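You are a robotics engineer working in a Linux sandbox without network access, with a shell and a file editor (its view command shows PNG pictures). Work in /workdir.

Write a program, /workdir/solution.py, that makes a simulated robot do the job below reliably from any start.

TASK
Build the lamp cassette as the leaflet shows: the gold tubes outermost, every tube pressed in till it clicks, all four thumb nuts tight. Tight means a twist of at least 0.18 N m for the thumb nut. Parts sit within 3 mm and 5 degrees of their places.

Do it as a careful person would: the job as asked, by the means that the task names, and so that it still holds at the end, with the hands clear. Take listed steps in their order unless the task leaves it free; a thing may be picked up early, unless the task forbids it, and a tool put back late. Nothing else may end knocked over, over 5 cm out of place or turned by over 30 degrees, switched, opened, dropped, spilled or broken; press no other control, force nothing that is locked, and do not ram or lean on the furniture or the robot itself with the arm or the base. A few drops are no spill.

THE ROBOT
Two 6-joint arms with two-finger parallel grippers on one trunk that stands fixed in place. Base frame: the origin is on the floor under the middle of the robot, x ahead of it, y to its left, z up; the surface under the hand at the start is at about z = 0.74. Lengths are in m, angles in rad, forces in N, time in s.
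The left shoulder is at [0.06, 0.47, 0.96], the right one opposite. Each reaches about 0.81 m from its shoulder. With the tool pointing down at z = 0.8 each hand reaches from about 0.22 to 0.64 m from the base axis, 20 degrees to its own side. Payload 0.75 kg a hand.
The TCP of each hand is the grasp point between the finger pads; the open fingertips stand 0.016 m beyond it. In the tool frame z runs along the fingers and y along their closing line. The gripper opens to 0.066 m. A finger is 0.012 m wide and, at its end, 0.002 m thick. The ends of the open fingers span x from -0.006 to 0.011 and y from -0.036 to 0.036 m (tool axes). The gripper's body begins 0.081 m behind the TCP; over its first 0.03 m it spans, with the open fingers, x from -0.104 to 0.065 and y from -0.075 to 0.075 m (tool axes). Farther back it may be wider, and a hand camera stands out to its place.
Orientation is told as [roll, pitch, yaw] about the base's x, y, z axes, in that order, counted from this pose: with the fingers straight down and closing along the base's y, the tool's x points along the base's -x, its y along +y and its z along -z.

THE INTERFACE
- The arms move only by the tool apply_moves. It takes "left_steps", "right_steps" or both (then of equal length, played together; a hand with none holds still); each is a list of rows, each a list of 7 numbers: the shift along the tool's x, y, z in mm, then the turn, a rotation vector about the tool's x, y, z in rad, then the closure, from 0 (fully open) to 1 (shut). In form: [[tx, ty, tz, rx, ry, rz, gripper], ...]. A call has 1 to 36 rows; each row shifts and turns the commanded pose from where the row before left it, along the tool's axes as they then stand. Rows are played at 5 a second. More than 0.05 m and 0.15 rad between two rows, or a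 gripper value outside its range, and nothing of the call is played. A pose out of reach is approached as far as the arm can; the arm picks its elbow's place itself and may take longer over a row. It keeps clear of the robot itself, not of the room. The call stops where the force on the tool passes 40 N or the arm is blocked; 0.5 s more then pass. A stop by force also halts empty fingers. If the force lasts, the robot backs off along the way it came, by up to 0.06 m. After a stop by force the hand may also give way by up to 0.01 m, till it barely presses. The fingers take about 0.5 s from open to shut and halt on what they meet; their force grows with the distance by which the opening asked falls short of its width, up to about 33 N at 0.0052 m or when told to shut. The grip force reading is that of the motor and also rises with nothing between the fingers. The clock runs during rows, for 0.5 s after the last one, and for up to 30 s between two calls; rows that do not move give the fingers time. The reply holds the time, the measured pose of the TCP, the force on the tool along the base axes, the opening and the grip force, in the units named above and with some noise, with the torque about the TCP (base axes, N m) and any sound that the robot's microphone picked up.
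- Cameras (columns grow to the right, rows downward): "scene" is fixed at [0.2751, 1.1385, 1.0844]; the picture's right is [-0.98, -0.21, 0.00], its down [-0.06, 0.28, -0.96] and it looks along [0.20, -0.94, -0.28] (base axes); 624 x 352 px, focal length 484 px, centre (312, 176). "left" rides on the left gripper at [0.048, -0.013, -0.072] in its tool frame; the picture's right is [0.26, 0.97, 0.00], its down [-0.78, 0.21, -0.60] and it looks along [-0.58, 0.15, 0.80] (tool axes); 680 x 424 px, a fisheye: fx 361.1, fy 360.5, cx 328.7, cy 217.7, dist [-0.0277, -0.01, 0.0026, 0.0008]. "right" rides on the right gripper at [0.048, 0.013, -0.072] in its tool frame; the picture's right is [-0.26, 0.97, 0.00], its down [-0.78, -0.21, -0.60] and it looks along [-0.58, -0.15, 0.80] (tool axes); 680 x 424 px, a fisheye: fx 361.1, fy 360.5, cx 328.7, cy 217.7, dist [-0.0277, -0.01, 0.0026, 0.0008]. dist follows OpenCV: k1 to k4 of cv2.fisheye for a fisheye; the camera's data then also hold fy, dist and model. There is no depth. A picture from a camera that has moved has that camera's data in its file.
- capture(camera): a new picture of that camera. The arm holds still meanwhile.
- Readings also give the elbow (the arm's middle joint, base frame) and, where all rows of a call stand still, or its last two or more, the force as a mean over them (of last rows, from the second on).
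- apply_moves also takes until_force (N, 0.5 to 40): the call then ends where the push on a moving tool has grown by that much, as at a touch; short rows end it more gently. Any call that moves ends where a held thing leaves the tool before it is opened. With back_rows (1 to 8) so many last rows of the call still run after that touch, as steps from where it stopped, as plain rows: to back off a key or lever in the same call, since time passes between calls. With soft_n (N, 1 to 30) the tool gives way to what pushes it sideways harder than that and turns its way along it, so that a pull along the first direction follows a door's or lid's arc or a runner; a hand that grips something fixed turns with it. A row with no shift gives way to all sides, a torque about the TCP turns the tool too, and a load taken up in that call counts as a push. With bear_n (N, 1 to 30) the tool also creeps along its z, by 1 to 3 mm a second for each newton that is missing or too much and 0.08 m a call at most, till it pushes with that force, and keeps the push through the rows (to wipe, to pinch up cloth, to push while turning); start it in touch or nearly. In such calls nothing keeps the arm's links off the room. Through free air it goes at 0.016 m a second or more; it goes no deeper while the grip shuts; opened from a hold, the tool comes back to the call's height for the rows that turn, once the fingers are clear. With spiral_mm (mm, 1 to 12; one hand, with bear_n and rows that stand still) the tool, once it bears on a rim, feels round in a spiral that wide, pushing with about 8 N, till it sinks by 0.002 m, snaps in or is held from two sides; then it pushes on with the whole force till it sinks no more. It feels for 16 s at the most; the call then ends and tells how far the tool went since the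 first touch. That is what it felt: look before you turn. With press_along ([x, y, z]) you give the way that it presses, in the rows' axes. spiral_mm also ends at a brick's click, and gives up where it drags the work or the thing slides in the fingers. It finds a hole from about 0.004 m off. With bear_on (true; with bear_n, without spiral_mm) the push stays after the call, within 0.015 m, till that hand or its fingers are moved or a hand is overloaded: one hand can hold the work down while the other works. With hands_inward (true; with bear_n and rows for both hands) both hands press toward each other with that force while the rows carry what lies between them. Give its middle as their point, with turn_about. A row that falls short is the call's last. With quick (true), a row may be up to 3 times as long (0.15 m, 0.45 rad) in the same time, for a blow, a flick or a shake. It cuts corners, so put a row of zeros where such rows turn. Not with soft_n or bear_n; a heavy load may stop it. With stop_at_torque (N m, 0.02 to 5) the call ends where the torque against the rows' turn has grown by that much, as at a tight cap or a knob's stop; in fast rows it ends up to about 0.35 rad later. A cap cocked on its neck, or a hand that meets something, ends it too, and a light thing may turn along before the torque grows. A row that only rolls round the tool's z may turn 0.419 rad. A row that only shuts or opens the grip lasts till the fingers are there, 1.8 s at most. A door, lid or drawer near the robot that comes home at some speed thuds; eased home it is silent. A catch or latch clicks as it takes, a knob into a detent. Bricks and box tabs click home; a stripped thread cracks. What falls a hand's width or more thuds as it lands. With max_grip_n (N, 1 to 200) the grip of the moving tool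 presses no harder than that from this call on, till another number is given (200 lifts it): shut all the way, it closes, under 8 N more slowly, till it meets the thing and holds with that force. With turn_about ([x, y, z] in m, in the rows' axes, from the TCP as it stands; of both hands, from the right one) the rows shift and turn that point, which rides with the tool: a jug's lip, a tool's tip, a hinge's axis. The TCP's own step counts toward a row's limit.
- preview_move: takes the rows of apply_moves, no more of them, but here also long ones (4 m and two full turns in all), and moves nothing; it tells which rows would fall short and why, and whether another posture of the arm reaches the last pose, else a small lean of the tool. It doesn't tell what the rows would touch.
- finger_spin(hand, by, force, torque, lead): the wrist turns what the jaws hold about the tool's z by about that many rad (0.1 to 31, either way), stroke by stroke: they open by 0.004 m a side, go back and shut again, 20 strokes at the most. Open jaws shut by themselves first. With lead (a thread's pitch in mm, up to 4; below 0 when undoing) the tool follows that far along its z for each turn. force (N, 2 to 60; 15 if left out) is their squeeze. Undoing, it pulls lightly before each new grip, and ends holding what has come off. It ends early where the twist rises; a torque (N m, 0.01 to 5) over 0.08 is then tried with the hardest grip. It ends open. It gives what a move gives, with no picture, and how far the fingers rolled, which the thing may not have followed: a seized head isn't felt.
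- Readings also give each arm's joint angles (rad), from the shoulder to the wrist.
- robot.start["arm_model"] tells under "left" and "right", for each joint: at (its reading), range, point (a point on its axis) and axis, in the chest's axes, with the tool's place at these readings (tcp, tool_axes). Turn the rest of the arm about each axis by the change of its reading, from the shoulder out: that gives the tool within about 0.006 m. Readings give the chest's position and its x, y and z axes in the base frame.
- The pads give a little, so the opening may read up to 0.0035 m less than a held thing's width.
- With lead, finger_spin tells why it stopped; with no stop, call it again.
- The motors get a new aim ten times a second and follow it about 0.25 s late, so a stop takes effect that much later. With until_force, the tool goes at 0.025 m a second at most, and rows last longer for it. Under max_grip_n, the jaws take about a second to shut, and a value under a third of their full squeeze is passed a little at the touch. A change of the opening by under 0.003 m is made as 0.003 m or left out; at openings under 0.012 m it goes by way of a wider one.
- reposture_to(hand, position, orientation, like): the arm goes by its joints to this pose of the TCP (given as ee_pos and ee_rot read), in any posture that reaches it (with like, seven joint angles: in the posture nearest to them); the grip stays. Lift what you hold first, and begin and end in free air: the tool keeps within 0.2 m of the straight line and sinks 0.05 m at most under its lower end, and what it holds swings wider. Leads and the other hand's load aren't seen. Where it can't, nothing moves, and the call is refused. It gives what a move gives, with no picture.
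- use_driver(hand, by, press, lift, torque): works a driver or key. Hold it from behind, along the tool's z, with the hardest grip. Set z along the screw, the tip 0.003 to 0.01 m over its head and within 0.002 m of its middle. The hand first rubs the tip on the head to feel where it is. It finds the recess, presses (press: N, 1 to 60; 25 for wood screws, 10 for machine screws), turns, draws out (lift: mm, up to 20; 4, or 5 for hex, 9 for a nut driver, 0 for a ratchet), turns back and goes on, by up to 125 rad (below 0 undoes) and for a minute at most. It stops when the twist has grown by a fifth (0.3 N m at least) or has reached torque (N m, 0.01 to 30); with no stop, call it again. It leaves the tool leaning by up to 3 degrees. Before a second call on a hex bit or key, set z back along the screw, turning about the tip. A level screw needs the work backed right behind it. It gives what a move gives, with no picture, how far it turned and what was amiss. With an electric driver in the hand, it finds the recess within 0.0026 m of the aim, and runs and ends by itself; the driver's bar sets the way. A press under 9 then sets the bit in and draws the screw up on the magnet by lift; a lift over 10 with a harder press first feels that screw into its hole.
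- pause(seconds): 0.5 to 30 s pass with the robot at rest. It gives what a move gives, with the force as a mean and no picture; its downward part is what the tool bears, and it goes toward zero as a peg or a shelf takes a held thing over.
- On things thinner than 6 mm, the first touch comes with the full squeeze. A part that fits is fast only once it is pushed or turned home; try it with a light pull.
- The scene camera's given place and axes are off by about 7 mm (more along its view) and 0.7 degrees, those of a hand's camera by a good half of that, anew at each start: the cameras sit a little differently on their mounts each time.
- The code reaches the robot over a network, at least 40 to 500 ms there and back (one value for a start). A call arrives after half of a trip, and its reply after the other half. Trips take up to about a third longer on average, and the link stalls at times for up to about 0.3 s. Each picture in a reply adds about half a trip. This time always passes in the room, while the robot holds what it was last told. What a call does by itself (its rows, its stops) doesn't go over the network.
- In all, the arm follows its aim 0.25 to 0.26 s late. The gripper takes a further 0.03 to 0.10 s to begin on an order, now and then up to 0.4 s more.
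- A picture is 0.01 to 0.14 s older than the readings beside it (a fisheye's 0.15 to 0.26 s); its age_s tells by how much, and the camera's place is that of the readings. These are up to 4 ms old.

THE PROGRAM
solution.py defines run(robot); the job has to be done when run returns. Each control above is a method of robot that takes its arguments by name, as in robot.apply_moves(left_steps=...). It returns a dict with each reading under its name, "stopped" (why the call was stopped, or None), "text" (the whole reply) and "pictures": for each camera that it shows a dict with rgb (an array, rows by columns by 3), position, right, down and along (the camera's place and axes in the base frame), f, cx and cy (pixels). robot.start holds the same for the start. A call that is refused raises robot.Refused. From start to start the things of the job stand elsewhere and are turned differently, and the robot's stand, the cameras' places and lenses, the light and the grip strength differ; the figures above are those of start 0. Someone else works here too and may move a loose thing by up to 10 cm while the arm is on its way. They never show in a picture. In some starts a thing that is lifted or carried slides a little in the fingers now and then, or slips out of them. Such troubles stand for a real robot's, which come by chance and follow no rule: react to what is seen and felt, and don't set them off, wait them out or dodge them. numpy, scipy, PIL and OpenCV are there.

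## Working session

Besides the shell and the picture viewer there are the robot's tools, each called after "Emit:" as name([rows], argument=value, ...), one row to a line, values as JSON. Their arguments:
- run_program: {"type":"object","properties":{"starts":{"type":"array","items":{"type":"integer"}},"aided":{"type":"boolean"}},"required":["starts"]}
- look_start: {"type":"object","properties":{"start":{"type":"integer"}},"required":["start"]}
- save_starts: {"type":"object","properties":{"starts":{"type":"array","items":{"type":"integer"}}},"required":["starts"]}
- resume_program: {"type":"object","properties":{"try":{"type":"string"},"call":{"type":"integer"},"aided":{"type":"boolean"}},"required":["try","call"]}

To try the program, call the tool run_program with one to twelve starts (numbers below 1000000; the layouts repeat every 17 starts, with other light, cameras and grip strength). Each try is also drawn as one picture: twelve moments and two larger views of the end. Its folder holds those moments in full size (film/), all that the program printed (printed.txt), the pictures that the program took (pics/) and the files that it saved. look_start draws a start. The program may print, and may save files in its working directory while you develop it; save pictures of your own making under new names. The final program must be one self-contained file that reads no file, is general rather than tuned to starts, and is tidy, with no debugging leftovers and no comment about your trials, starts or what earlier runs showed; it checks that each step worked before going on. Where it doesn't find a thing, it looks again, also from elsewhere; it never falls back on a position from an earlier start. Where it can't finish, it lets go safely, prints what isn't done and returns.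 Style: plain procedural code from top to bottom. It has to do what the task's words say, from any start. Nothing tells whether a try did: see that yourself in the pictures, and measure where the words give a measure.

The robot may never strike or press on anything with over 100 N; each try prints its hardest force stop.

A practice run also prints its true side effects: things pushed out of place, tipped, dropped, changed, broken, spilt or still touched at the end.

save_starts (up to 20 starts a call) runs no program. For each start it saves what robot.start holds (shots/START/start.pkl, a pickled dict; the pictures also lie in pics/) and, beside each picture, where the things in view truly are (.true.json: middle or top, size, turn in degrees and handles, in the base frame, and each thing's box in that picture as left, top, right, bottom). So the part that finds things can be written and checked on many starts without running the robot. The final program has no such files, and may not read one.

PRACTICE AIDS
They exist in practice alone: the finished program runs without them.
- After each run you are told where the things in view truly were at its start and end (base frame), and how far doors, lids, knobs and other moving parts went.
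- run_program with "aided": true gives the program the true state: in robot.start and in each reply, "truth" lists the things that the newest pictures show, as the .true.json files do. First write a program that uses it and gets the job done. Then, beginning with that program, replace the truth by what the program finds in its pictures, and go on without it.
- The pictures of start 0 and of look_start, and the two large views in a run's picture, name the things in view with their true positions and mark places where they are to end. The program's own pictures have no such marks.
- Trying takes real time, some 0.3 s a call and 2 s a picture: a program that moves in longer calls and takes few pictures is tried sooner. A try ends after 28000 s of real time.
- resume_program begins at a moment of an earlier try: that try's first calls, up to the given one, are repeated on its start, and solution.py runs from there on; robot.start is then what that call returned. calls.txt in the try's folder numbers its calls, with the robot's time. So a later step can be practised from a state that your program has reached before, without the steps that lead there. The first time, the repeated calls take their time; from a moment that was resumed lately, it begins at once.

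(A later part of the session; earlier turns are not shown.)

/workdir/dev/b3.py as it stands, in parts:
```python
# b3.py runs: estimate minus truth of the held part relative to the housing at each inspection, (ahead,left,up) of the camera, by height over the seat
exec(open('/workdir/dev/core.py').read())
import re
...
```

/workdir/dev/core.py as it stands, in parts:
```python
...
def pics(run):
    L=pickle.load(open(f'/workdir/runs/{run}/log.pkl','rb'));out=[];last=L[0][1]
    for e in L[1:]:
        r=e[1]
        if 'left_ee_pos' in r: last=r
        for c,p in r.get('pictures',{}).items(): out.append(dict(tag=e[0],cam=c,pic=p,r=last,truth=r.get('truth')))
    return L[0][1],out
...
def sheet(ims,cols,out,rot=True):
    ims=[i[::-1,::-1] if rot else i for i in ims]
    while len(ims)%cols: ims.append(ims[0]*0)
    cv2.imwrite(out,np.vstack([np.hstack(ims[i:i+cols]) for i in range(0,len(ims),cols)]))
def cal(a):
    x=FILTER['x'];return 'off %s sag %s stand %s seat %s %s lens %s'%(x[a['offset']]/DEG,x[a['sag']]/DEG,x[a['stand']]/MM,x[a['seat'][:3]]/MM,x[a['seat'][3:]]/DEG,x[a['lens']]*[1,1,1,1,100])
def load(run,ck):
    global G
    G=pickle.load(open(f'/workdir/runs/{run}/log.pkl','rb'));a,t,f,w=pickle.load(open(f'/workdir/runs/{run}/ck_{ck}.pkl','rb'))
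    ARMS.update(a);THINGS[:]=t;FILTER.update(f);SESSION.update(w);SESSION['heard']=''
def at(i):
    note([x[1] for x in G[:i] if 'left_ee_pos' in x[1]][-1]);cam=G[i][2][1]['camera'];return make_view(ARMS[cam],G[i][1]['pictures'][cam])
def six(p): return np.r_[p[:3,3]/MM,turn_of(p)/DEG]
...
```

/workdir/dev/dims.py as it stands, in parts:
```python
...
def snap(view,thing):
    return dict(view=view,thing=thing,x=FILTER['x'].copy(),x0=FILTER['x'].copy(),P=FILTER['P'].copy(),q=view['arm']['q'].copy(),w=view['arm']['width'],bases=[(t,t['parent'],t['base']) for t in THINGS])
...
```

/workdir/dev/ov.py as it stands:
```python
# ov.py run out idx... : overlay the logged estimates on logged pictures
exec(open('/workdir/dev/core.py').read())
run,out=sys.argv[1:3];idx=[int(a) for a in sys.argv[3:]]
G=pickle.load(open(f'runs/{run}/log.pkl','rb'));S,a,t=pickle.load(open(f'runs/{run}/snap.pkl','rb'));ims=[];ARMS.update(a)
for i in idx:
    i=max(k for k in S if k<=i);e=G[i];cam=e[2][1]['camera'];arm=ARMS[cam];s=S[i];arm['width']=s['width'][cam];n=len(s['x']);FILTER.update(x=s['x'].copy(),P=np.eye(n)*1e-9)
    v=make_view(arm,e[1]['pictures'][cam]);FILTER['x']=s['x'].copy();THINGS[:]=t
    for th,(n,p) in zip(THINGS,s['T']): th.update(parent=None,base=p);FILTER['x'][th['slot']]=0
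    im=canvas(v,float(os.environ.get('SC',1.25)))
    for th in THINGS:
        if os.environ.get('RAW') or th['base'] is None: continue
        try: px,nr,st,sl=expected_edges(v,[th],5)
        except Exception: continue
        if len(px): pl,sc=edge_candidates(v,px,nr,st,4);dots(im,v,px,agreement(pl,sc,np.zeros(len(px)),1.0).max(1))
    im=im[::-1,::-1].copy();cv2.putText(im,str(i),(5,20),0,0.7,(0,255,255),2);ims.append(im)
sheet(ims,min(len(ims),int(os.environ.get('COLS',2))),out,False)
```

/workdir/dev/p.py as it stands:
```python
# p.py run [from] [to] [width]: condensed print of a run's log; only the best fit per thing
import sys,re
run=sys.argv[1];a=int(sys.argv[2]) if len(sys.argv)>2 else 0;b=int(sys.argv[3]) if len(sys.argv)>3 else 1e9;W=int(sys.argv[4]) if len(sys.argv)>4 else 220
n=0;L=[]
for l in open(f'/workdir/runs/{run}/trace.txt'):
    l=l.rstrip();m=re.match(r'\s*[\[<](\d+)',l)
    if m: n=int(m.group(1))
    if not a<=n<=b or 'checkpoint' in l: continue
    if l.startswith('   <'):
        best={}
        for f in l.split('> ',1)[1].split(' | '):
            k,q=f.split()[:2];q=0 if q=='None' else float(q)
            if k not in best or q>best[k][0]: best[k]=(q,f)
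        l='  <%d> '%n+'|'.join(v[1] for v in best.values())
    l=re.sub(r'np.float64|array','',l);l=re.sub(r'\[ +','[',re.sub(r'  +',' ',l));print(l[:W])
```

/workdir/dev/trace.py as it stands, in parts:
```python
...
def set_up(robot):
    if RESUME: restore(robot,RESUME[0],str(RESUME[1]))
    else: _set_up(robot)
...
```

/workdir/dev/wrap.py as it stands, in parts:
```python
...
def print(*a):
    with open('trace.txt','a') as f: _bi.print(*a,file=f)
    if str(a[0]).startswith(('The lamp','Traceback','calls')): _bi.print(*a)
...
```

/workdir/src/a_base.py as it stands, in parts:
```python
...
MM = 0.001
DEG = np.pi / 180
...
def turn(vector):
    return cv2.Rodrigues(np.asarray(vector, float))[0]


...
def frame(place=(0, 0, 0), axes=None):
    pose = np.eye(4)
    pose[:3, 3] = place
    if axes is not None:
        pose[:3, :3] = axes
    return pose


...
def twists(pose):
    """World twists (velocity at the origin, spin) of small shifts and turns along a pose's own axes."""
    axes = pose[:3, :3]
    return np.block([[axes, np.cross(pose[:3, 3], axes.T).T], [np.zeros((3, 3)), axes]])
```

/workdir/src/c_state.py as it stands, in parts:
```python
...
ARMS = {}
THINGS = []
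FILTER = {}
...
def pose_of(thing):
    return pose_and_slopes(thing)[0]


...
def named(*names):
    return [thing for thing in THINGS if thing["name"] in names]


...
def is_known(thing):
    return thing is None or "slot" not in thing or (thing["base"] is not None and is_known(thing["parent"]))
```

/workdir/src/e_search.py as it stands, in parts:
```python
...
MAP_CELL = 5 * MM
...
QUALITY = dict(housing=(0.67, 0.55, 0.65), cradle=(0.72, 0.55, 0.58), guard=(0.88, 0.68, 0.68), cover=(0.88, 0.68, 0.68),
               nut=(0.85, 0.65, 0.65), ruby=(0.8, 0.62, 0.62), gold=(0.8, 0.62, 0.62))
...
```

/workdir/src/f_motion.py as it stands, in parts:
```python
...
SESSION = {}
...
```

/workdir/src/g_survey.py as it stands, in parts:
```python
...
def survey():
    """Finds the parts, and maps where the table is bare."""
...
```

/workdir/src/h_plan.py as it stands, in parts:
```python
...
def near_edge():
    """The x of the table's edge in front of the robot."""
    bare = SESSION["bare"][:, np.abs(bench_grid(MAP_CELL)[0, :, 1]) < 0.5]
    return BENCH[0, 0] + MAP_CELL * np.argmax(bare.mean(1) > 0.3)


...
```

```bash
cd /workdir && cat > /tmp/t.py <<'E'
exec(open('/workdir/dev/core.py').read())
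ims=[];o={}
for r in sorted(glob.glob('runs/04[034]*')):
    if not os.path.exists(r+'/ck_2.pkl'): continue
    a,t,f,w=pickle.load(open(r+'/ck_2.pkl','rb'));SESSION.update(w);s=int(r.split('start')[1]);o.setdefault(s%17,[]).append('%d:%.0f'%(s,near_edge()*1000))
    if '044' in r:
        im=cv2.cvtColor(np.uint8(w['bare'])*200,cv2.COLOR_GRAY2BGR);im[int((near_edge()-0.1)/MAP_CELL)]=(0,0,255);im=im[::-1,::-1].copy();cv2.putText(im,str(s),(5,20),0,0.6,(0,255,255),2);ims.append(im)
for k in sorted(o): print(k,o[k])
sheet(ims,4,'v/a.png',False)
E
python3 /tmp/t.py; python3 dev/p.py 044_start131 710 795 200 | grep -v "<" | cut -c1-230; python3 dev/p.py 044_start127 443 490 200 | grep -v "<" | cut -c1-200
```

```text
0 ['102:255', '119:255']
1 ['103:295', '120:295']
2 ['104:200']
3 ['105:255', '122:255']
4 ['106:300', '123:300']
5 ['107:200']
6 ['108:245']
7 ['109:205']
8 ['110:190', '127:195']
9 ['111:245', '128:245']
10 ['112:295', '129:215']
11 ['113:250', '130:250']
12 ['114:290', '131:295']
13 ['115:255', '132:255']
14 ['116:285', '116:295', '133:300']
15 ['117:175', '117:170', '117:175']
16 ['118:200']
[710 t=794] place nut10 True (([-0.17, -0.15, 5.96, -0. , 0. ]), ([0.353, 0.1, 0.803], 55.0, 0))
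[710 t=794] ===== install ['nut', 'studs4']
[710 t=794] plan_part cost 12.4 left nut7 lean -10 width 25 shift [-0.1 -0. -0. ]
[726 t=814] take nut7 True width 25.1 in hand [-0.06 -0.14 0.66 0.09 1.52 -0.07]
 [735 t=833 apply_moves] stopped in row 20 (right hand): the arm was blocked (hand on something outside); the commanded pose is now the measured one
[735 t=833] stroke right False [-3.9, -2.7, -0.1] tips z 21.6 lean 24
 [744 t=847 apply_moves] stopped in row 21 (right hand): the arm was blocked (hand on something outside); the commanded pose is now the measured one
[744 t=847] stroke right False [0.7, 0.7, -0.5] tips z 20.4 lean 24
 [753 t=860 apply_moves] stopped in row 21 (right hand): the arm was blocked (hand on something outside); the commanded pose is now the measured one
[753 t=860] stroke right False [5.7, 3.4, -0.9] tips z 20.8 lean 25
 [762 t=880 apply_moves] stopped in row 22 (right hand): the arm was blocked (hand on something outside); the commanded pose is now the measured one
[762 t=880] stroke right False [-3.3, -2.9, -0.3] tips z 20.4 lean 25
 [771 t=894 apply_moves] stopped in row 22 (right hand): the arm was blocked (hand on something outside); the commanded pose is now the measured one
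[771 t=894] stroke right False [-3.1, -1.6, -0.6] tips z 20.4 lean 25
 [780 t=908 apply_moves] stopped in row 21 (right hand): the arm was blocked (hand on something outside); the commanded pose is now the measured one
[780 t=908] stroke right False [1.4, 1.6, -0.5] tips z 19.1 lean 25
[784 t=917] shove [-0.1 -0. -0. ] -> (([441.28, 48.88]), (-78.18774140589345)) true ([0.449, 0.047, 0.771], -79.0, 0)
[792 t=932] stroke right True [0.7, -29.5, 3.9] tips z 20.3 lean 25
[443 t=481] take guard2 True width 11.6 in hand [-0.66 0.17 -1.14 0.65 -0.51 -0.03]
 [452 t=498 apply_moves] stopped in row 9 (left hand): the force on the tool passed its limit at 42 N (the readings are from after the stop); the commanded pose is now the measured one
[452 t=498] stroke left False [-1.6, 1.1, -1.1] tips z 28.8 lean 16
 [461 t=509 apply_moves] stopped in row 7 (left hand): the force on the tool passed its limit at 41 N (the readings are from after the stop); the commanded pose is now the measured one
[461 t=509] stroke left False [-2.0, 0.8, 0.5] tips z 28.2 lean 16
 [470 t=521 apply_moves] stopped in row 12 (left hand): the force on the tool passed its limit at 40 N (the readings are from after the stop); the commanded pose is now the measured one
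[470 t=521] stroke left False [0.7, -2.1, -0.3] tips z 23.5 lean 18
 [479 t=532 apply_moves] stopped in row 9 (left hand): the force on the tool passed its limit at 40 N (the readings are from after the stop); the commanded pose is now the measured one
[479 t=532] stroke left False [1.0, -1.9, -1.4] tips z 22.6 lean 19
[488 t=544] stroke left True [-2.7, 19.4, 6.2] tips z 23.8 lean 20
```

View /workdir/v/a.png

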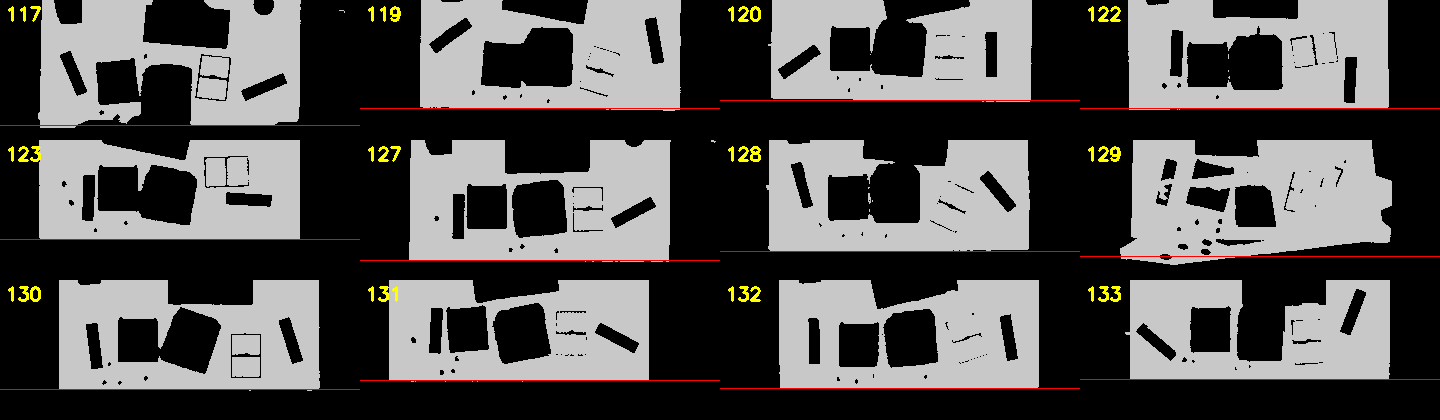

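```bash
cd /workdir && python3 dev/p.py 044_start129 0 64 330 | sed -E 's/\[[-0-9. ]+\]\|/ /g' | cut -c1-260; cat > /tmp/t.py <<'E'
exec(open('/workdir/dev/core.py').read())
for ck in (1,2,4,11):
    load('044_start129',ck)
    for a in ARMS.values(): print(ck,a['name'],cal(a))
    print([(t['name'],six(pose_of(t))[[0,1,5]].round()) for t in THINGS if is_known(t) and t['parent'] is None and ck==2])
E
python3 /tmp/t.py
```

```text
 <0> finger 0.99 [0. 0. 0.]
[0 t=0] ===== survey []
 <4> housing0 0.06  cover3 1.00  nut7 1.00  nut8 1.00  nut9 0.98 [1.3 -0. -1.7]
 <7> cover3 1.00  nut7 0.99  nut8 1.00  nut9 0.99  nut10 1.00 [-0.7 1.4 0.3]
 <10> cover3 1.00  nut7 0.98  nut8 1.00  nut9 0.97  nut10 1.00  cradle1 0.85 [-1. -1.7 3.9]
 <13> cradle1 0.86  nut7 0.98  nut8 0.97  nut9 1.00  nut10 0.98  housing0 0.97  guard2 0.41 [17.7 3.6 22.1]
 <16> housing0 0.97  cover3 1.00  nut7 0.98  nut8 1.00  nut9 0.99  nut10 1.00  guard2 0.93 [-5.5 0.8 -2.1]
 <19> housing0 0.98  cradle1 0.78  guard2 0.91  cover3 0.99  nut7 0.98  nut8 1.00  nut9 0.99  nut10 1.00 [0.2 0.1 -0.1]
 <23> guard2 0.67 [-12. 38. -19.2]
 <26> cover5 0.91 [-5.1 16.9 -23.2]
 <29> guard2 0.32  cover5 0.98 [-8.6 -4.2 10.9]
 <32> guard2 0.91  cover5 1.00 [2.9 -1.4 -0.4]
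 <35> housing0 0.17  cradle1 0.53  guard2 0.93  nut8 None [0. 0. 0.]
 <38> housing0 0.14  cradle1 0.41  nut7 0.47  nut8 0.50  nut9 0.75  nut10 0.57 [-6.6 -5.1 -2.6]
[38 t=64] survey ['housing0 0.97', 'cradle1 0.81', 'guard2 0.93', 'cover3 1.00', 'cover5 1.00', 'nut7 0.99', 'nut8 1.00', 'nut9 1.00', 'nut10 1.00']
[38 t=64] ===== bring_housing_near []
 <43> housing0 0.92 [-0.6 1.8 -3.8]
[47 t=89] stroke left True [28.4, 2.0, 1.1] tips z 23.2 lean 27
 <52> housing0 0.77 [9.9 -2.8 3.9]
[56 t=104] stroke left True [10.5, 3.6, 2.3] tips z 24.1 lean 28
 <60> housing0 0.93  cradle1 0.81  guard2 0.94  cover3 0.99  cover5 0.99  nut7 1.00  nut8 0.99  nut9 0.99  nut10 0.97 [1.2 0.5 0.3]
[60 t=111] shove [-0. -0.12 -0. ] -> (([356.09, 86.61]), (-86.78561056099565)) true ([0.35, 0.092, 0.77], -87.0, 1)
[60 t=111] ===== sort_tubes []
 <63> cradle1 0.89  nut7 1.00  nut8 1.00  nut9 0.94  nut10 1.00 [-0.7 -0.2 -0.2]
[63 t=117] sort_tubes ['ruby', 'gold', 'ruby', 'ruby', 'gold', 'ruby']
[63 t=117] ===== install ['ruby', 'housing0']
[63 t=117] plan_part cost 0.1 left ruby13 lean -0 width 11 shift None
1 left off [0. 0. 0. 0. 0. 0.] sag [0. 0. 0.] stand [0. 0. 0.] seat [ 3.16 -0.92 -0.93] [-0.33  0.02  0.1 ] lens [ 1.67  0.06 -0.69 -4.06 -0.06]
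1 right off [0. 0. 0. 0. 0. 0.] sag [0. 0. 0.] stand [0. 0. 0.] seat [-2.4  -0.22  1.26] [-0.29 -0.02  0.3 ] lens [ 2.47  0.05  0.47 -3.61 -0.05]
[]
2 left off [ 0.27  0.04 -0.85 -3.98  0.13  1.7 ] sag [-0.01 -0.   -0.  ] stand [-0.13 -0.03 -0.03] seat [ 3.2  -0.82 -0.97] [-0.38 -0.05  0.1 ] lens [ 1.71 -0.12 -1.05 -3.4   0.09]
2 right off [ 6.92  0.93 -0.21 -2.37  1.04 -0.69] sag [-0.04 -0.02 -0.04] stand [-0.47  0.22  0.06] seat [-1.31 -0.18  2.32] [-0.47  0.19  0.23] lens [-1.01  0.07  5.4  -2.18 -0.09]
[('housing', array([479.,  86., -90.])), ('cradle', array([557., 348.,  76.])), ('guard', array([ 537., -123.,   75.])), ('cover', array([582., 565.,  76.])), ('cover', array([ 595., -307.,   93.])), ('nut', array([382., 414., -90.])), ('nut', array([385., 299., -90.])), ('nut', array([346., 501., -90.])), ('nut', array([341., 311., -90.]))]
4 left off [ 1.36  0.89 -1.17 -3.48 -0.17  1.93] sag [-0.33  0.1  -0.  ] stand [ 1.9  -0.94 -1.08] seat [ 3.86 -0.55 -0.58] [-0.34 -0.31  0.09] lens [ 0.38  0.22 -0.42 -2.58  0.1 ]
4 right off [ 2.54  0.89 -0.03 -2.43  0.72 -0.17] sag [-0.04 -0.04 -0.04] stand [-0.38 -1.07 -0.02] seat [-1.32  0.02  2.35] [-0.55  0.28  0.23] lens [-1.1   0.08  5.97 -0.99 -0.16]
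[]
11 left off [ 0.72  0.61 -0.71 -3.67 -1.22  1.62] sag [ 0.17 -0.36  0.05] stand [ 2.02 -2.58  1.56] seat [4.16 0.21 0.3 ] [-0.2  -0.28 -0.04] lens [-2.85 -2.37  0.66 -1.17  0.17]
11 right off [-0.38  0.31  0.62 -2.92  1.3   0.43] sag [-0.09  0.16 -0.23] stand [0.88 1.38 2.5 ] seat [-2.85  0.82  1.77] [-0.71  0.08  0.39] lens [ 0.56 -1.77 -0.47  2.22 -0.08]
[]
```

```bash
cd /workdir && grep -E "^   <(23|26|29|32)>" runs/044_start129/trace.txt | sed -E 's/  +/ /g' | cut -c1-620; cat > /tmp/t.py <<'E'
exec(open('/workdir/dev/core.py').read())
S,a,t=pickle.load(open('runs/044_start129/snap.pkl','rb'))
for k in (19,23,26,29,32,35,38):
    s=S[k];print(k,s['x'][a['right']['offset']]/DEG,[(n,six(p)[[0,1,5]].round()) for n,p in s['T'] if n in('guard','cover') and p is not None])
E
python3 /tmp/t.py; python3 dev/ov.py 044_start129 v/a.png 23 32
```

```text
 <23> guard2 0.67 [-12. 38. -19.2] | guard2 0.64 [ 0.7 13.5 -38.9] | guard2 0.64 [ 9.7 15.1 -24.9] | guard2 0.64 [ -8.2 11.7 -52.9] | guard2 0.39 [ 12.3 15.6 -18.5] | guard2 0.45 [ 9.2 14. -38.7] | guard2 0.35 [-10.3 18.9 -24.2] | guard2 0.43 [ 10. 13.9 -32.1] | guard2 0.21 [ 6.7 7.5 -34.8] | guard2 0.21 [ 0.8 3.1 -36.3] | guard2 0.19 [ 8.5 7.2 -31.2] | guard2 0.64 [ -3.1 6.4 -25.6] | guard2 0.67 [ 0.6 14.8 -1.4] | guard2 0.64 [-12.1 4.6 -39.3] | guard2 0.66 [11.5 14.3 8.4] | guard2 0.45 [ 3.7 7.2 -24.9]
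 <26> cover5 0.57 [ 1.1 7.5 13.6] | cover5 0.72 [ 2.6 6.9 12.6] | cover5 0.64 [ 6.6 15.4 -26.9] | cover5 0.91 [ -5.1 16.9 -23.2] | cover5 0.28 [ -2.1 -4.1 -20.1] | cover5 0.28 [ 0.1 -5.8 -24. ]
 <29> guard2 0.32 [-60.7 25.1 -11.7] | guard2 0.12 [-0.2 11.9 -7.1] | guard2 0.18 [-11.3 0.3 -13.6] | guard2 0.12 [ -8.3 4.9 -10.5] | guard2 0.18 [-5.4 9.2 -6.4] | guard2 0.15 [-2.7 1.6 3.9] | guard2 0.12 [ 2.8 -1.1 0.6] | guard2 0.17 [-11.1 -2.9 -15.8] | guard2 0.13 [-11.4 5.2 -6.2] | guard2 0.19 [-14.3 -1.9 5.1] | guard2 0.14 [-3.9 6.7 11.8] | guard2 0.13 [-2. 15.4 -4.3] | guard2 0.24 [-15.3 4.6 -15.9] | guard2 0.14 [2.3 2.7 1.2] | guard2 0.21 [-5.7 2.4 -3.2] | guard2 0.16 [-2.2 4. 3.3] | cover5 0.98 [-8.6 -4.2 10.9]
 <32> guard2 0.28 [-63. -7.9 -9.6] | guard2 0.91 [-2. 0.3 -0.8] | guard2 0.43 [ 2.3 -0.8 -4.1] | guard2 0.42 [ 4.7 1. -8.9] | guard2 0.18 [-10.4 3.7 8.3] | guard2 0.14 [0.9 2.5 1.6] | guard2 0.23 [-9.2 4.2 3.4] | guard2 0.18 [-4.9 10.6 9.9] | guard2 0.13 [-5.4 -1.1 -0.9] | guard2 0.17 [ 1. -4.5 -22.2] | guard2 0.11 [ -1.9 -6.1 -20.9] | guard2 0.22 [-16.3 -6.2 -2.1] | guard2 0.24 [-12.3 20.2 13.3] | guard2 0.13 [-14.4 5.2 -5.7] | guard2 0.16 [ -8.8 -5.9 -22. ] | guard2 0.11 [-6.3 4.2 -3.7] | guard2 0.21 [-24.2 -0.2 -8.1] | guard2 0.37 [ 0.8 25.8 4.9] | guard2 0.17 [-6.9 7.1 1.6] | guard2 0.18 [ -3.8 -9. -14.4] | g
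19 [0. 0. 0. 0. 0. 0.] [('guard', array([ 572., -201.,   67.])), ('cover', array([582., 565.,  76.]))]
23 [0. 0. 0. 0. 0. 0.] [('guard', array([ 572., -201.,   67.])), ('cover', array([582., 565.,  76.]))]
26 [ 3.28  0.3   1.61 -0.9   0.66 -3.74] [('guard', array([ 572., -201.,   67.])), ('cover', array([582., 565.,  76.])), ('cover', array([ 576., -312.,   92.]))]
29 [ 5.69  0.1   1.28 -1.5  -0.69 -2.86] [('guard', array([ 572., -201.,   67.])), ('cover', array([582., 565.,  76.])), ('cover', array([ 596., -298.,   94.]))]
32 [ 6.68  0.83 -0.06 -2.48  0.75 -1.37] [('guard', array([ 537., -122.,   76.])), ('cover', array([582., 565.,  76.])), ('cover', array([ 596., -306.,   93.]))]
35 [ 6.92  0.93 -0.21 -2.37  1.04 -0.69] [('guard', array([ 537., -123.,   75.])), ('cover', array([582., 565.,  76.])), ('cover', array([ 595., -307.,   93.]))]
38 [ 6.92  0.93 -0.21 -2.37  1.04 -0.69] [('guard', array([ 537., -123.,   75.])), ('cover', array([582., 565.,  76.])), ('cover', array([ 595., -307.,   93.]))]
```

View /workdir/v/a.png

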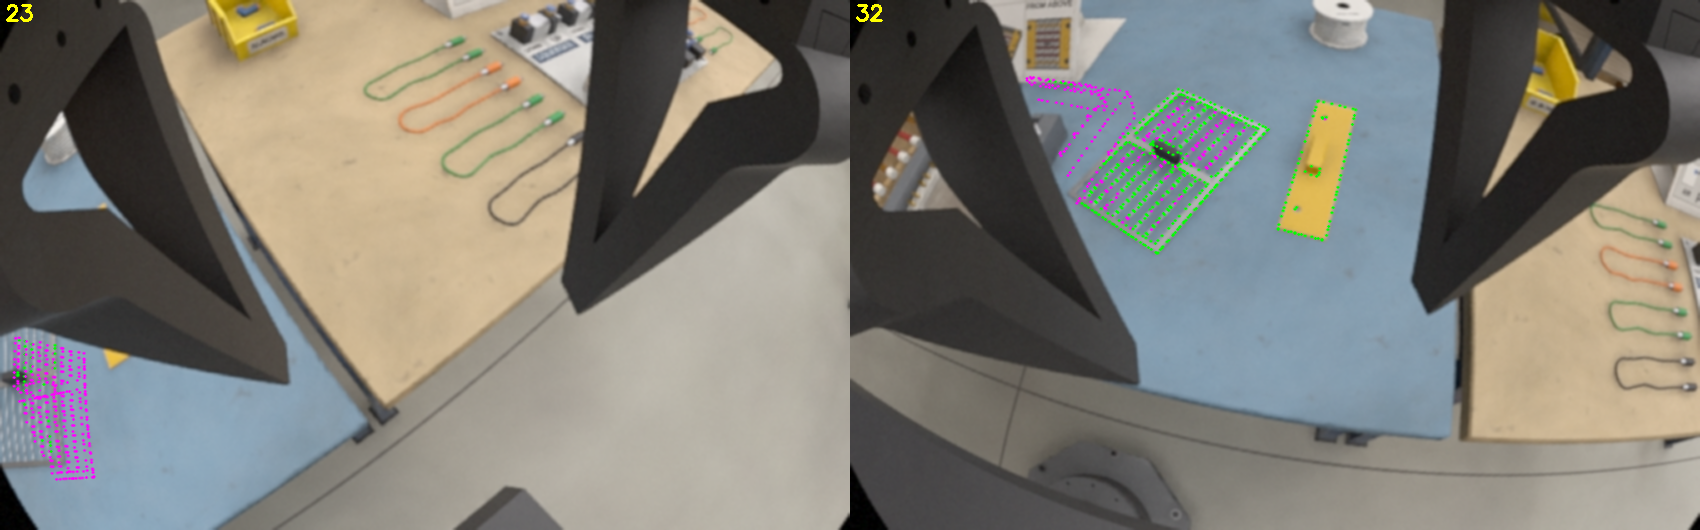

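```bash
cd /workdir && cat > dev/sv.py <<'E'
# sv.py variant: replay the logged surveys; prints the worst position error (mm) per run and the edge
exec(open('/workdir/dev/core.py').read())
var=sys.argv[1]
if 'n' in var:
    def nudged(pose, slopes, slot):
        change = FILTER["x"][slot]
        slopes[:, slot] += twists(pose)
        return pose @ frame(change[:3], turn(change[3:])), slopes
park=follow=way_to=lambda *a:None
class R: pass
out=[]
for run in sorted(glob.glob('runs/04[34]*')):
    G=pickle.load(open(run+'/log.pkl','rb'));r=R();r.start=G[0][1];set_up(r)
    P=[i for i,e in enumerate(G) if i and e[1].get('pictures')][:12];order=P[:6]+(P[6:][::-1] if 'r' in var else P[6:]);it=iter(order)
    def look(arm): return at(next(it))
    ROUNDS=ROUNDS[:1];survey();T={}
    for i in P:
        for t in G[i][1]['truth']: T[tuple(t['centre'])]=t
    e=[min(np.linalg.norm(np.subtract(t['centre'],pose_of(th)[:3,3])[:2]) for t in T.values() if th['name'] in t['name'])/MM for th in named(*QUALITY) if is_known(th)]
    out.append(max(e));print('%s:%.0f%s/%.0f'%(run[-3:],max(e),'?'*(9-len(e)),near_edge()*1000),end=' ',flush=True)
print('\n',var,'mean',np.mean(out))
E
export OMP_NUM_THREADS=1 OPENBLAS_NUM_THREADS=1; (python3 dev/sv.py o > /tmp/a1; python3 dev/sv.py r >/tmp/a2) & (python3 dev/sv.py n > /tmp/a3; python3 dev/sv.py nr > /tmp/a4); wait; cat /tmp/a[1-4]
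```

```text
Still running in the background as job /tmp/bash_jobs.1000/fffa8b9439ca (pid 11377).
```

```bash
cd /workdir && grep -E "\] shove|place nut10" runs/044_start131/trace.txt | sed -E 's/np.float64|array//g; s/  +/ /g' | cut -c1-150; cat dev/s2.py; python3 dev/ov.py 044_start131 v/a.png 740 776
```

```text
[60 t=95] shove [-0. -0.1 -0. ] -> (([414.13, 155.07]), (-77.47560798348236)) true ([0.419, 0.151, 0.771], -78.0, 0)
[468 t=529] shove [0.15 0. 0. ] -> (([449.25, 17.97]), (-76.13163691055324)) true ([0.457, 0.012, 0.771], -76.0, 0)
[710 t=794] place nut10 True (([-0.17, -0.15, 5.96, -0. , 0. ]), ([0.353, 0.1, 0.803], 55.0, 0))
[784 t=917] shove [-0.1 -0. -0. ] -> (([441.28, 48.88]), (-78.18774140589345)) true ([0.449, 0.047, 0.771], -79.0, 0)
[842 t=1008] shove [-0.06 -0. -0. ] -> (([433.86, 92.53]), (-79.32033923199262)) true ([0.441, 0.092, 0.771], -80.0, 0)
[947 t=1157] shove [-0.07 -0. -0. ] -> (([424.49, 149.44]), (-80.01667437904915)) true ([0.431, 0.15, 0.771], -81.0, 0)
[1340 t=1674] shove [0.3 0. 0. ] -> (([ 478.98, -139.76]), (-78.00697073836122)) true ([0.484, -0.141, 0.771], -78.0, 0)
exec(open('/workdir/dev/core.py').read())
run,ck,hand=sys.argv[1],sys.argv[2],sys.argv[3]
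load(run,ck);arm=ARMS[hand];np.set_printoptions(precision=3)
S,a,t=pickle.load(open(f'runs/{run}/snap.pkl','rb'))
for n in map(int,sys.argv[4:]):
    i=max(k for k in S if k<=n);FILTER['x']=S[i]['x'].copy();print('housing',six(S[i]['T'][0][1]).round(0))
    for j in range(n-3,n+2):
        r=G[j][1]
        if 'left_ee_pos' not in r: continue
        note(r);p=pose_of(arm)
        rows=np.array(G[j][2][1].get(hand+'_steps',[[0]*7]))
        print(j,G[j][2][0],'q',arm['q'],'tips',(carry(p,FINGERTIP*MM*UP)-[0,0,TABLE]).round(4)*1000,'z',p[:3,2].round(2),'y',p[:3,1].round(2),r[hand+'_ft_force'],rows.sum(0)[:6].round(2))
```

View /workdir/v/a.png

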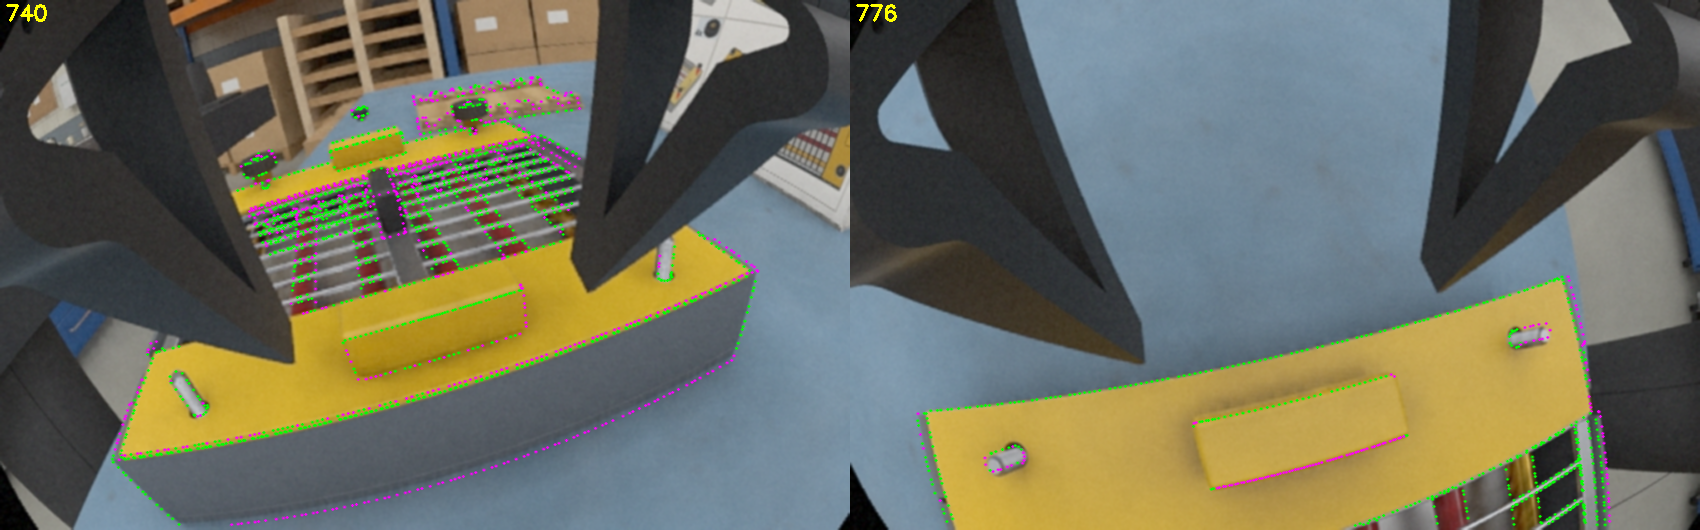

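```bash
cd /workdir && python3 dev/s2.py 044_start131 15 right 735 792 829 | sed -E 's/  +/ /g; s/\[ /[/g' | cut -c1-230; python3 dev/s2.py 044_start127 10 left 452 488 | sed -E 's/  +/ /g; s/\[ /[/g' | cut -c1-230; cat /tmp/a[1-4]
```

```text
housing [450. 18. 740. -0. -0. -76.]
732 apply_moves q [0.514 0.836 1.199 0.509 1.093 -1.501] tips [481.3 -118.1 45.4] z [-0.18 0.37 -0.91] y [-0.96 -0.27 0.08] [3.1, 2.1, 4.1] [29.61 -0.68 25.4 -0.03 -0.01 -0.02]
733 reposture_to q [0.519 0.859 1.209 0.51 1.039 -1.495] tips [484.3 -116.5 29.6] z [-0.16 0.37 -0.91] y [-0.97 -0.24 0.07] [2.4, 0.7, 3.1] [0 0 0 0 0 0]
734 apply_moves q [0.537 0.874 1.197 0.508 1.039 -1.473] tips [479.1 -108.2 24.9] z [-0.17 0.37 -0.92] y [-0.97 -0.24 0.08] [-14.0, -8.2, 3.3] [-9.31 -0.68 4.32 -0. -0. -0. ]
735 apply_moves q [0.541 0.878 1.198 0.505 0.893 -1.483] tips [506.6 -98.3 22.8] z [-0.03 0.4 -0.91] y [-0.98 -0.2 -0.06] [-3.9, -2.7, -0.1] [-91.53 17.12 44.48 0.12 -0.08 -0.07]
736 apply_moves q [0.521 0.855 1.213 0.518 0.902 -1.503] tips [511. -106. 32.5] z [-0.03 0.42 -0.91] y [-0.98 -0.2 -0.06] [17.1, 9.1, -5.1] [-2.01 -9.05 -25.3 0.04 -0.01 -0.01]
housing [442. 49. 740. -0. 0. -78.]
789 apply_moves q [0.58 0.846 1.189 0.506 1.048 -1.408] tips [468.7 -90.2 42.9] z [-0.16 0.37 -0.91] y [-0.97 -0.24 0.08] [-0.1, 0.7, 3.9] [26.41 -0.84 26.06 -0.04 -0.01 -0.01]
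790 reposture_to q [0.586 0.868 1.195 0.508 0.997 -1.399] tips [471.5 -86.9 28.9] z [-0.14 0.38 -0.92] y [-0.98 -0.21 0.06] [3.2, 1.6, 5.1] [0 0 0 0 0 0]
791 apply_moves q [0.603 0.884 1.177 0.504 0.999 -1.378] tips [467.4 -79. 25.2] z [-0.14 0.37 -0.92] y [-0.97 -0.21 0.07] [-14.3, -9.8, 3.2] [-9.13 -0.05 3.78 -0.01 0. -0. ]
792 apply_moves q [0.654 0.897 1.176 0.511 0.824 -1.379] tips [479.4 -45. 21.6] z [-0.01 0.43 -0.9 ] y [-0.98 -0.19 -0.08] [0.7, -29.5, 3.9] [-72.86 15.28 32.95 0.11 -0.09 -0.07]
793 apply_moves q [0.637 0.892 1.202 0.521 0.82 -1.407] tips [480.8 -55.4 17.1] z [-0.02 0.42 -0.9 ] y [-0.98 -0.19 -0.07] [13.1, 11.8, -7.7] [51.4 -35.77 -34.94 0.05 0.04 0.01]
housing [435. 92. 740. -0. -0. -79.]
826 apply_moves q [0.654 0.869 1.151 0.5 0.988 1.809] tips [459.2 -51.1 41.3] z [-0.12 0.4 -0.91] y [0.98 0.22 -0.04] [3.6, 3.5, 5.0] [-28.7 0.3 24.63 0.02 -0.01 -0.02]
827 reposture_to q [0.659 0.893 1.158 0.502 0.935 1.826] tips [462. -48.4 26.3] z [-0.1 0.4 -0.91] y [0.98 0.18 -0.02] [3.9, 1.3, 3.7] [0 0 0 0 0 0]
828 apply_moves q [0.675 0.913 1.127 0.491 0.951 1.848] tips [458.2 -41.4 22.9] z [-0.11 0.39 -0.91] y [0.98 0.19 -0.03] [-14.0, -12.6, 3.1] [8.58 -0.19 3.97 0. -0. -0.01]
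829 apply_moves q [0.679 0.915 1.129 0.483 0.887 1.834] tips [468.6 -36. 21.9] z [-0.05 0.41 -0.91] y [0.98 0.19 0.03] [12.2, -13.8, 1.9] [38.3 -10.67 9.11 -0.04 0.05 -0.03]
830 apply_moves q [0.663 0.903 1.165 0.486 0.885 1.814] tips [468.1 -47.7 18.4] z [-0.06 0.4 -0.91] y [0.98 0.19 0.02] [15.6, 12.5, -6.5] [-38.39 24.76 -27.4 -0.04 -0.04 0. ]
housing [367. 84. 739. -0. -0. -83.]
449 apply_moves q [-0.555 0.363 2.038 -0.422 0.701 1.259] tips [350.1 223.5 45.2] z [-0.07 -0.22 -0.97] y [1. 0.05 -0.09] [3.0, -1.5, 4.9] [24.32 0.57 26.06 -0. 0.04 0.07]
450 reposture_to q [-0.547 0.407 2.052 -0.497 0.629 1.276] tips [352.7 219.8 28.3] z [-0.06 -0.25 -0.97] y [0.99 0.11 -0.09] [2.8, -2.2, 4.7] [0 0 0 0 0 0]
451 apply_moves q [-0.565 0.417 2.03 -0.484 0.642 1.24 ] tips [352. 212.7 28.2] z [-0.07 -0.25 -0.97] y [0.99 0.12 -0.1 ] [-9.4, 5.7, 2.5] [-12.28 -0.43 1.83 0. 0. 0.01]
452 apply_moves q [-0.582 0.414 2.036 -0.507 0.565 1.262] tips [361.6 202.5 29.6] z [-0. -0.28 -0.96] y [0.99 0.11 -0.03] [-1.6, 1.1, -1.1] [-76.43 -6.32 23.7 -0.21 -0.19 0.06]
453 apply_moves q [-0.561 0.389 2.061 -0.522 0.562 1.298] tips [361.8 210.4 34.2] z [0.01 -0.28 -0.96] y [0.99 0.11 -0.03] [11.3, -6.8, -6.2] [4.44 2.76 -13.88 -0.02 -0.02 0. ]
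housing [377. 31. 739. 0. -0. -84.]
485 apply_moves q [-0.661 0.414 1.949 -0.434 0.627 1.184] tips [358.4 169.9 46.6] z [-0. -0.27 -0.96] y [1. 0.04 -0.01] [2.8, -1.9, 4.3] [20.88 4.4 26.38 -0. 0.03 0.08]
486 reposture_to q [-0.649 0.463 1.955 -0.513 0.572 1.199] tips [360.9 168.2 27.9] z [-0. -0.3 -0.96] y [0.99 0.11 -0.04] [1.4, -1.9, 4.6] [0 0 0 0 0 0]
487 apply_moves q [-0.67 0.478 1.931 -0.498 0.57 1.166] tips [361.2 158.6 27. ] z [0. -0.29 -0.96] y [0.99 0.11 -0.03] [-8.4, 7.4, 2.8] [-13.72 0.91 2.18 -0. -0. 0.02]
488 apply_moves q [-0.709 0.49 1.936 -0.544 0.461 1.2 ] tips [365.9 138.8 24.8] z [0.07 -0.34 -0.94] y [0.99 0.11 0.04] [-2.7, 19.4, 6.2] [-31.87 -5.18 6.64 -0.07 -0.08 0.02]
489 apply_moves q [-0.692 0.481 1.972 -0.57 0.456 1.245] tips [361.5 150.3 20.9] z [0.06 -0.33 -0.94] y [0.99 0.1 0.03] [10.0, -8.9, -6.8] [22.97 7.16 -11.13 -0.01 0.02 0. ]
102:10/250 104:4/200 107:5/200 108:6/245 109:7/200 110:11/195 111:9/245 115:6/255 116:12/290 117:10/175 118:6/200 117:10/175 119:13/255 120:15?/290 122:10/255 123:7/300 127:11/195 128:10/245 129:74/215 130:5/250 131:9/295 132:7/255 133:5/300 
 o mean 11.41123326387118
102:10/255 104:4/200 107:5/205 108:6/250 109:8/205 110:9/195 111:9/245 115:8/255 116:6/300 117:10/175 118:6/200 117:9/175 119:12/255 120:21?/280 122:28/255 123:7/300 127:9/195 128:10/245 129:10/300 130:5/250 131:9/295 102:9/255 104:4/200 107:5/205 108:7/250 109:7/200 110:11/195 111:9/245 115:20/255 116:5/300 117:8/175 118:7/200 117:7/175 119:13/255 120:13?/295 122:8/255 123:6/300 127:11/195 128:10/245 129:10/295 130:5/250 131:8/295 132:7/255 133:5/300 
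 n mean 8.47654148950057
102:9/255 104:4/200 107:5/205 108:6/250 109:8/205 110:9/195 111:9/245 115:8/255 116:6/300 117:7/175 118:8/200 117:8/175 119:13/255 120:15?/285 122:20/255 123:6/300 127:9/195 128:10/245 129:9/300 130:4/250 131:8/295 
```

```bash
cd /workdir; ls; wc -l src/*; cat build.sh; cat dev/sub.py; ps aux | grep python | head
```

```text
__pycache__
build.sh
d
dev
lay.py
pics
runs
shots
solution.py
src
src_bak1
src_bak2
src_bak3
src_bak4
start0
v
x
   71 src/a_base.py
  134 src/b_shapes.py
  219 src/c_state.py
  225 src/d_vision.py
  208 src/e_search.py
  214 src/f_motion.py
   95 src/g_survey.py
  145 src/h_plan.py
  331 src/i_handle.py
   25 src/y_parts.py
  141 src/z_job.py
 1808 total
#!/bin/bash
# build.sh [experiment.py]: development build with logging
cd /workdir
if [ -n "$1" ]; then cat src/[a-y]_*.py x/common.py $1 dev/wrap.py > solution.py; else cat src/[a-z]_*.py dev/wrap.py > solution.py; fi
python3 -m py_compile solution.py
def sub(f,a,b,n=1):
    f='/workdir/'+f;s=open(f).read();assert a in s,(f,a);open(f,'w').write(s.replace(a,b,n if n else -1))
def between(f,a,b,new):
    f='/workdir/'+f;s=open(f).read();i=s.index(a);j=s.index(b,i+1) if b else len(s);open(f,'w').write(s[:i]+new+s[j:])
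agent    11470  0.0  0.0   4320  2628 ?        S    21:36   0:00 grep python
```

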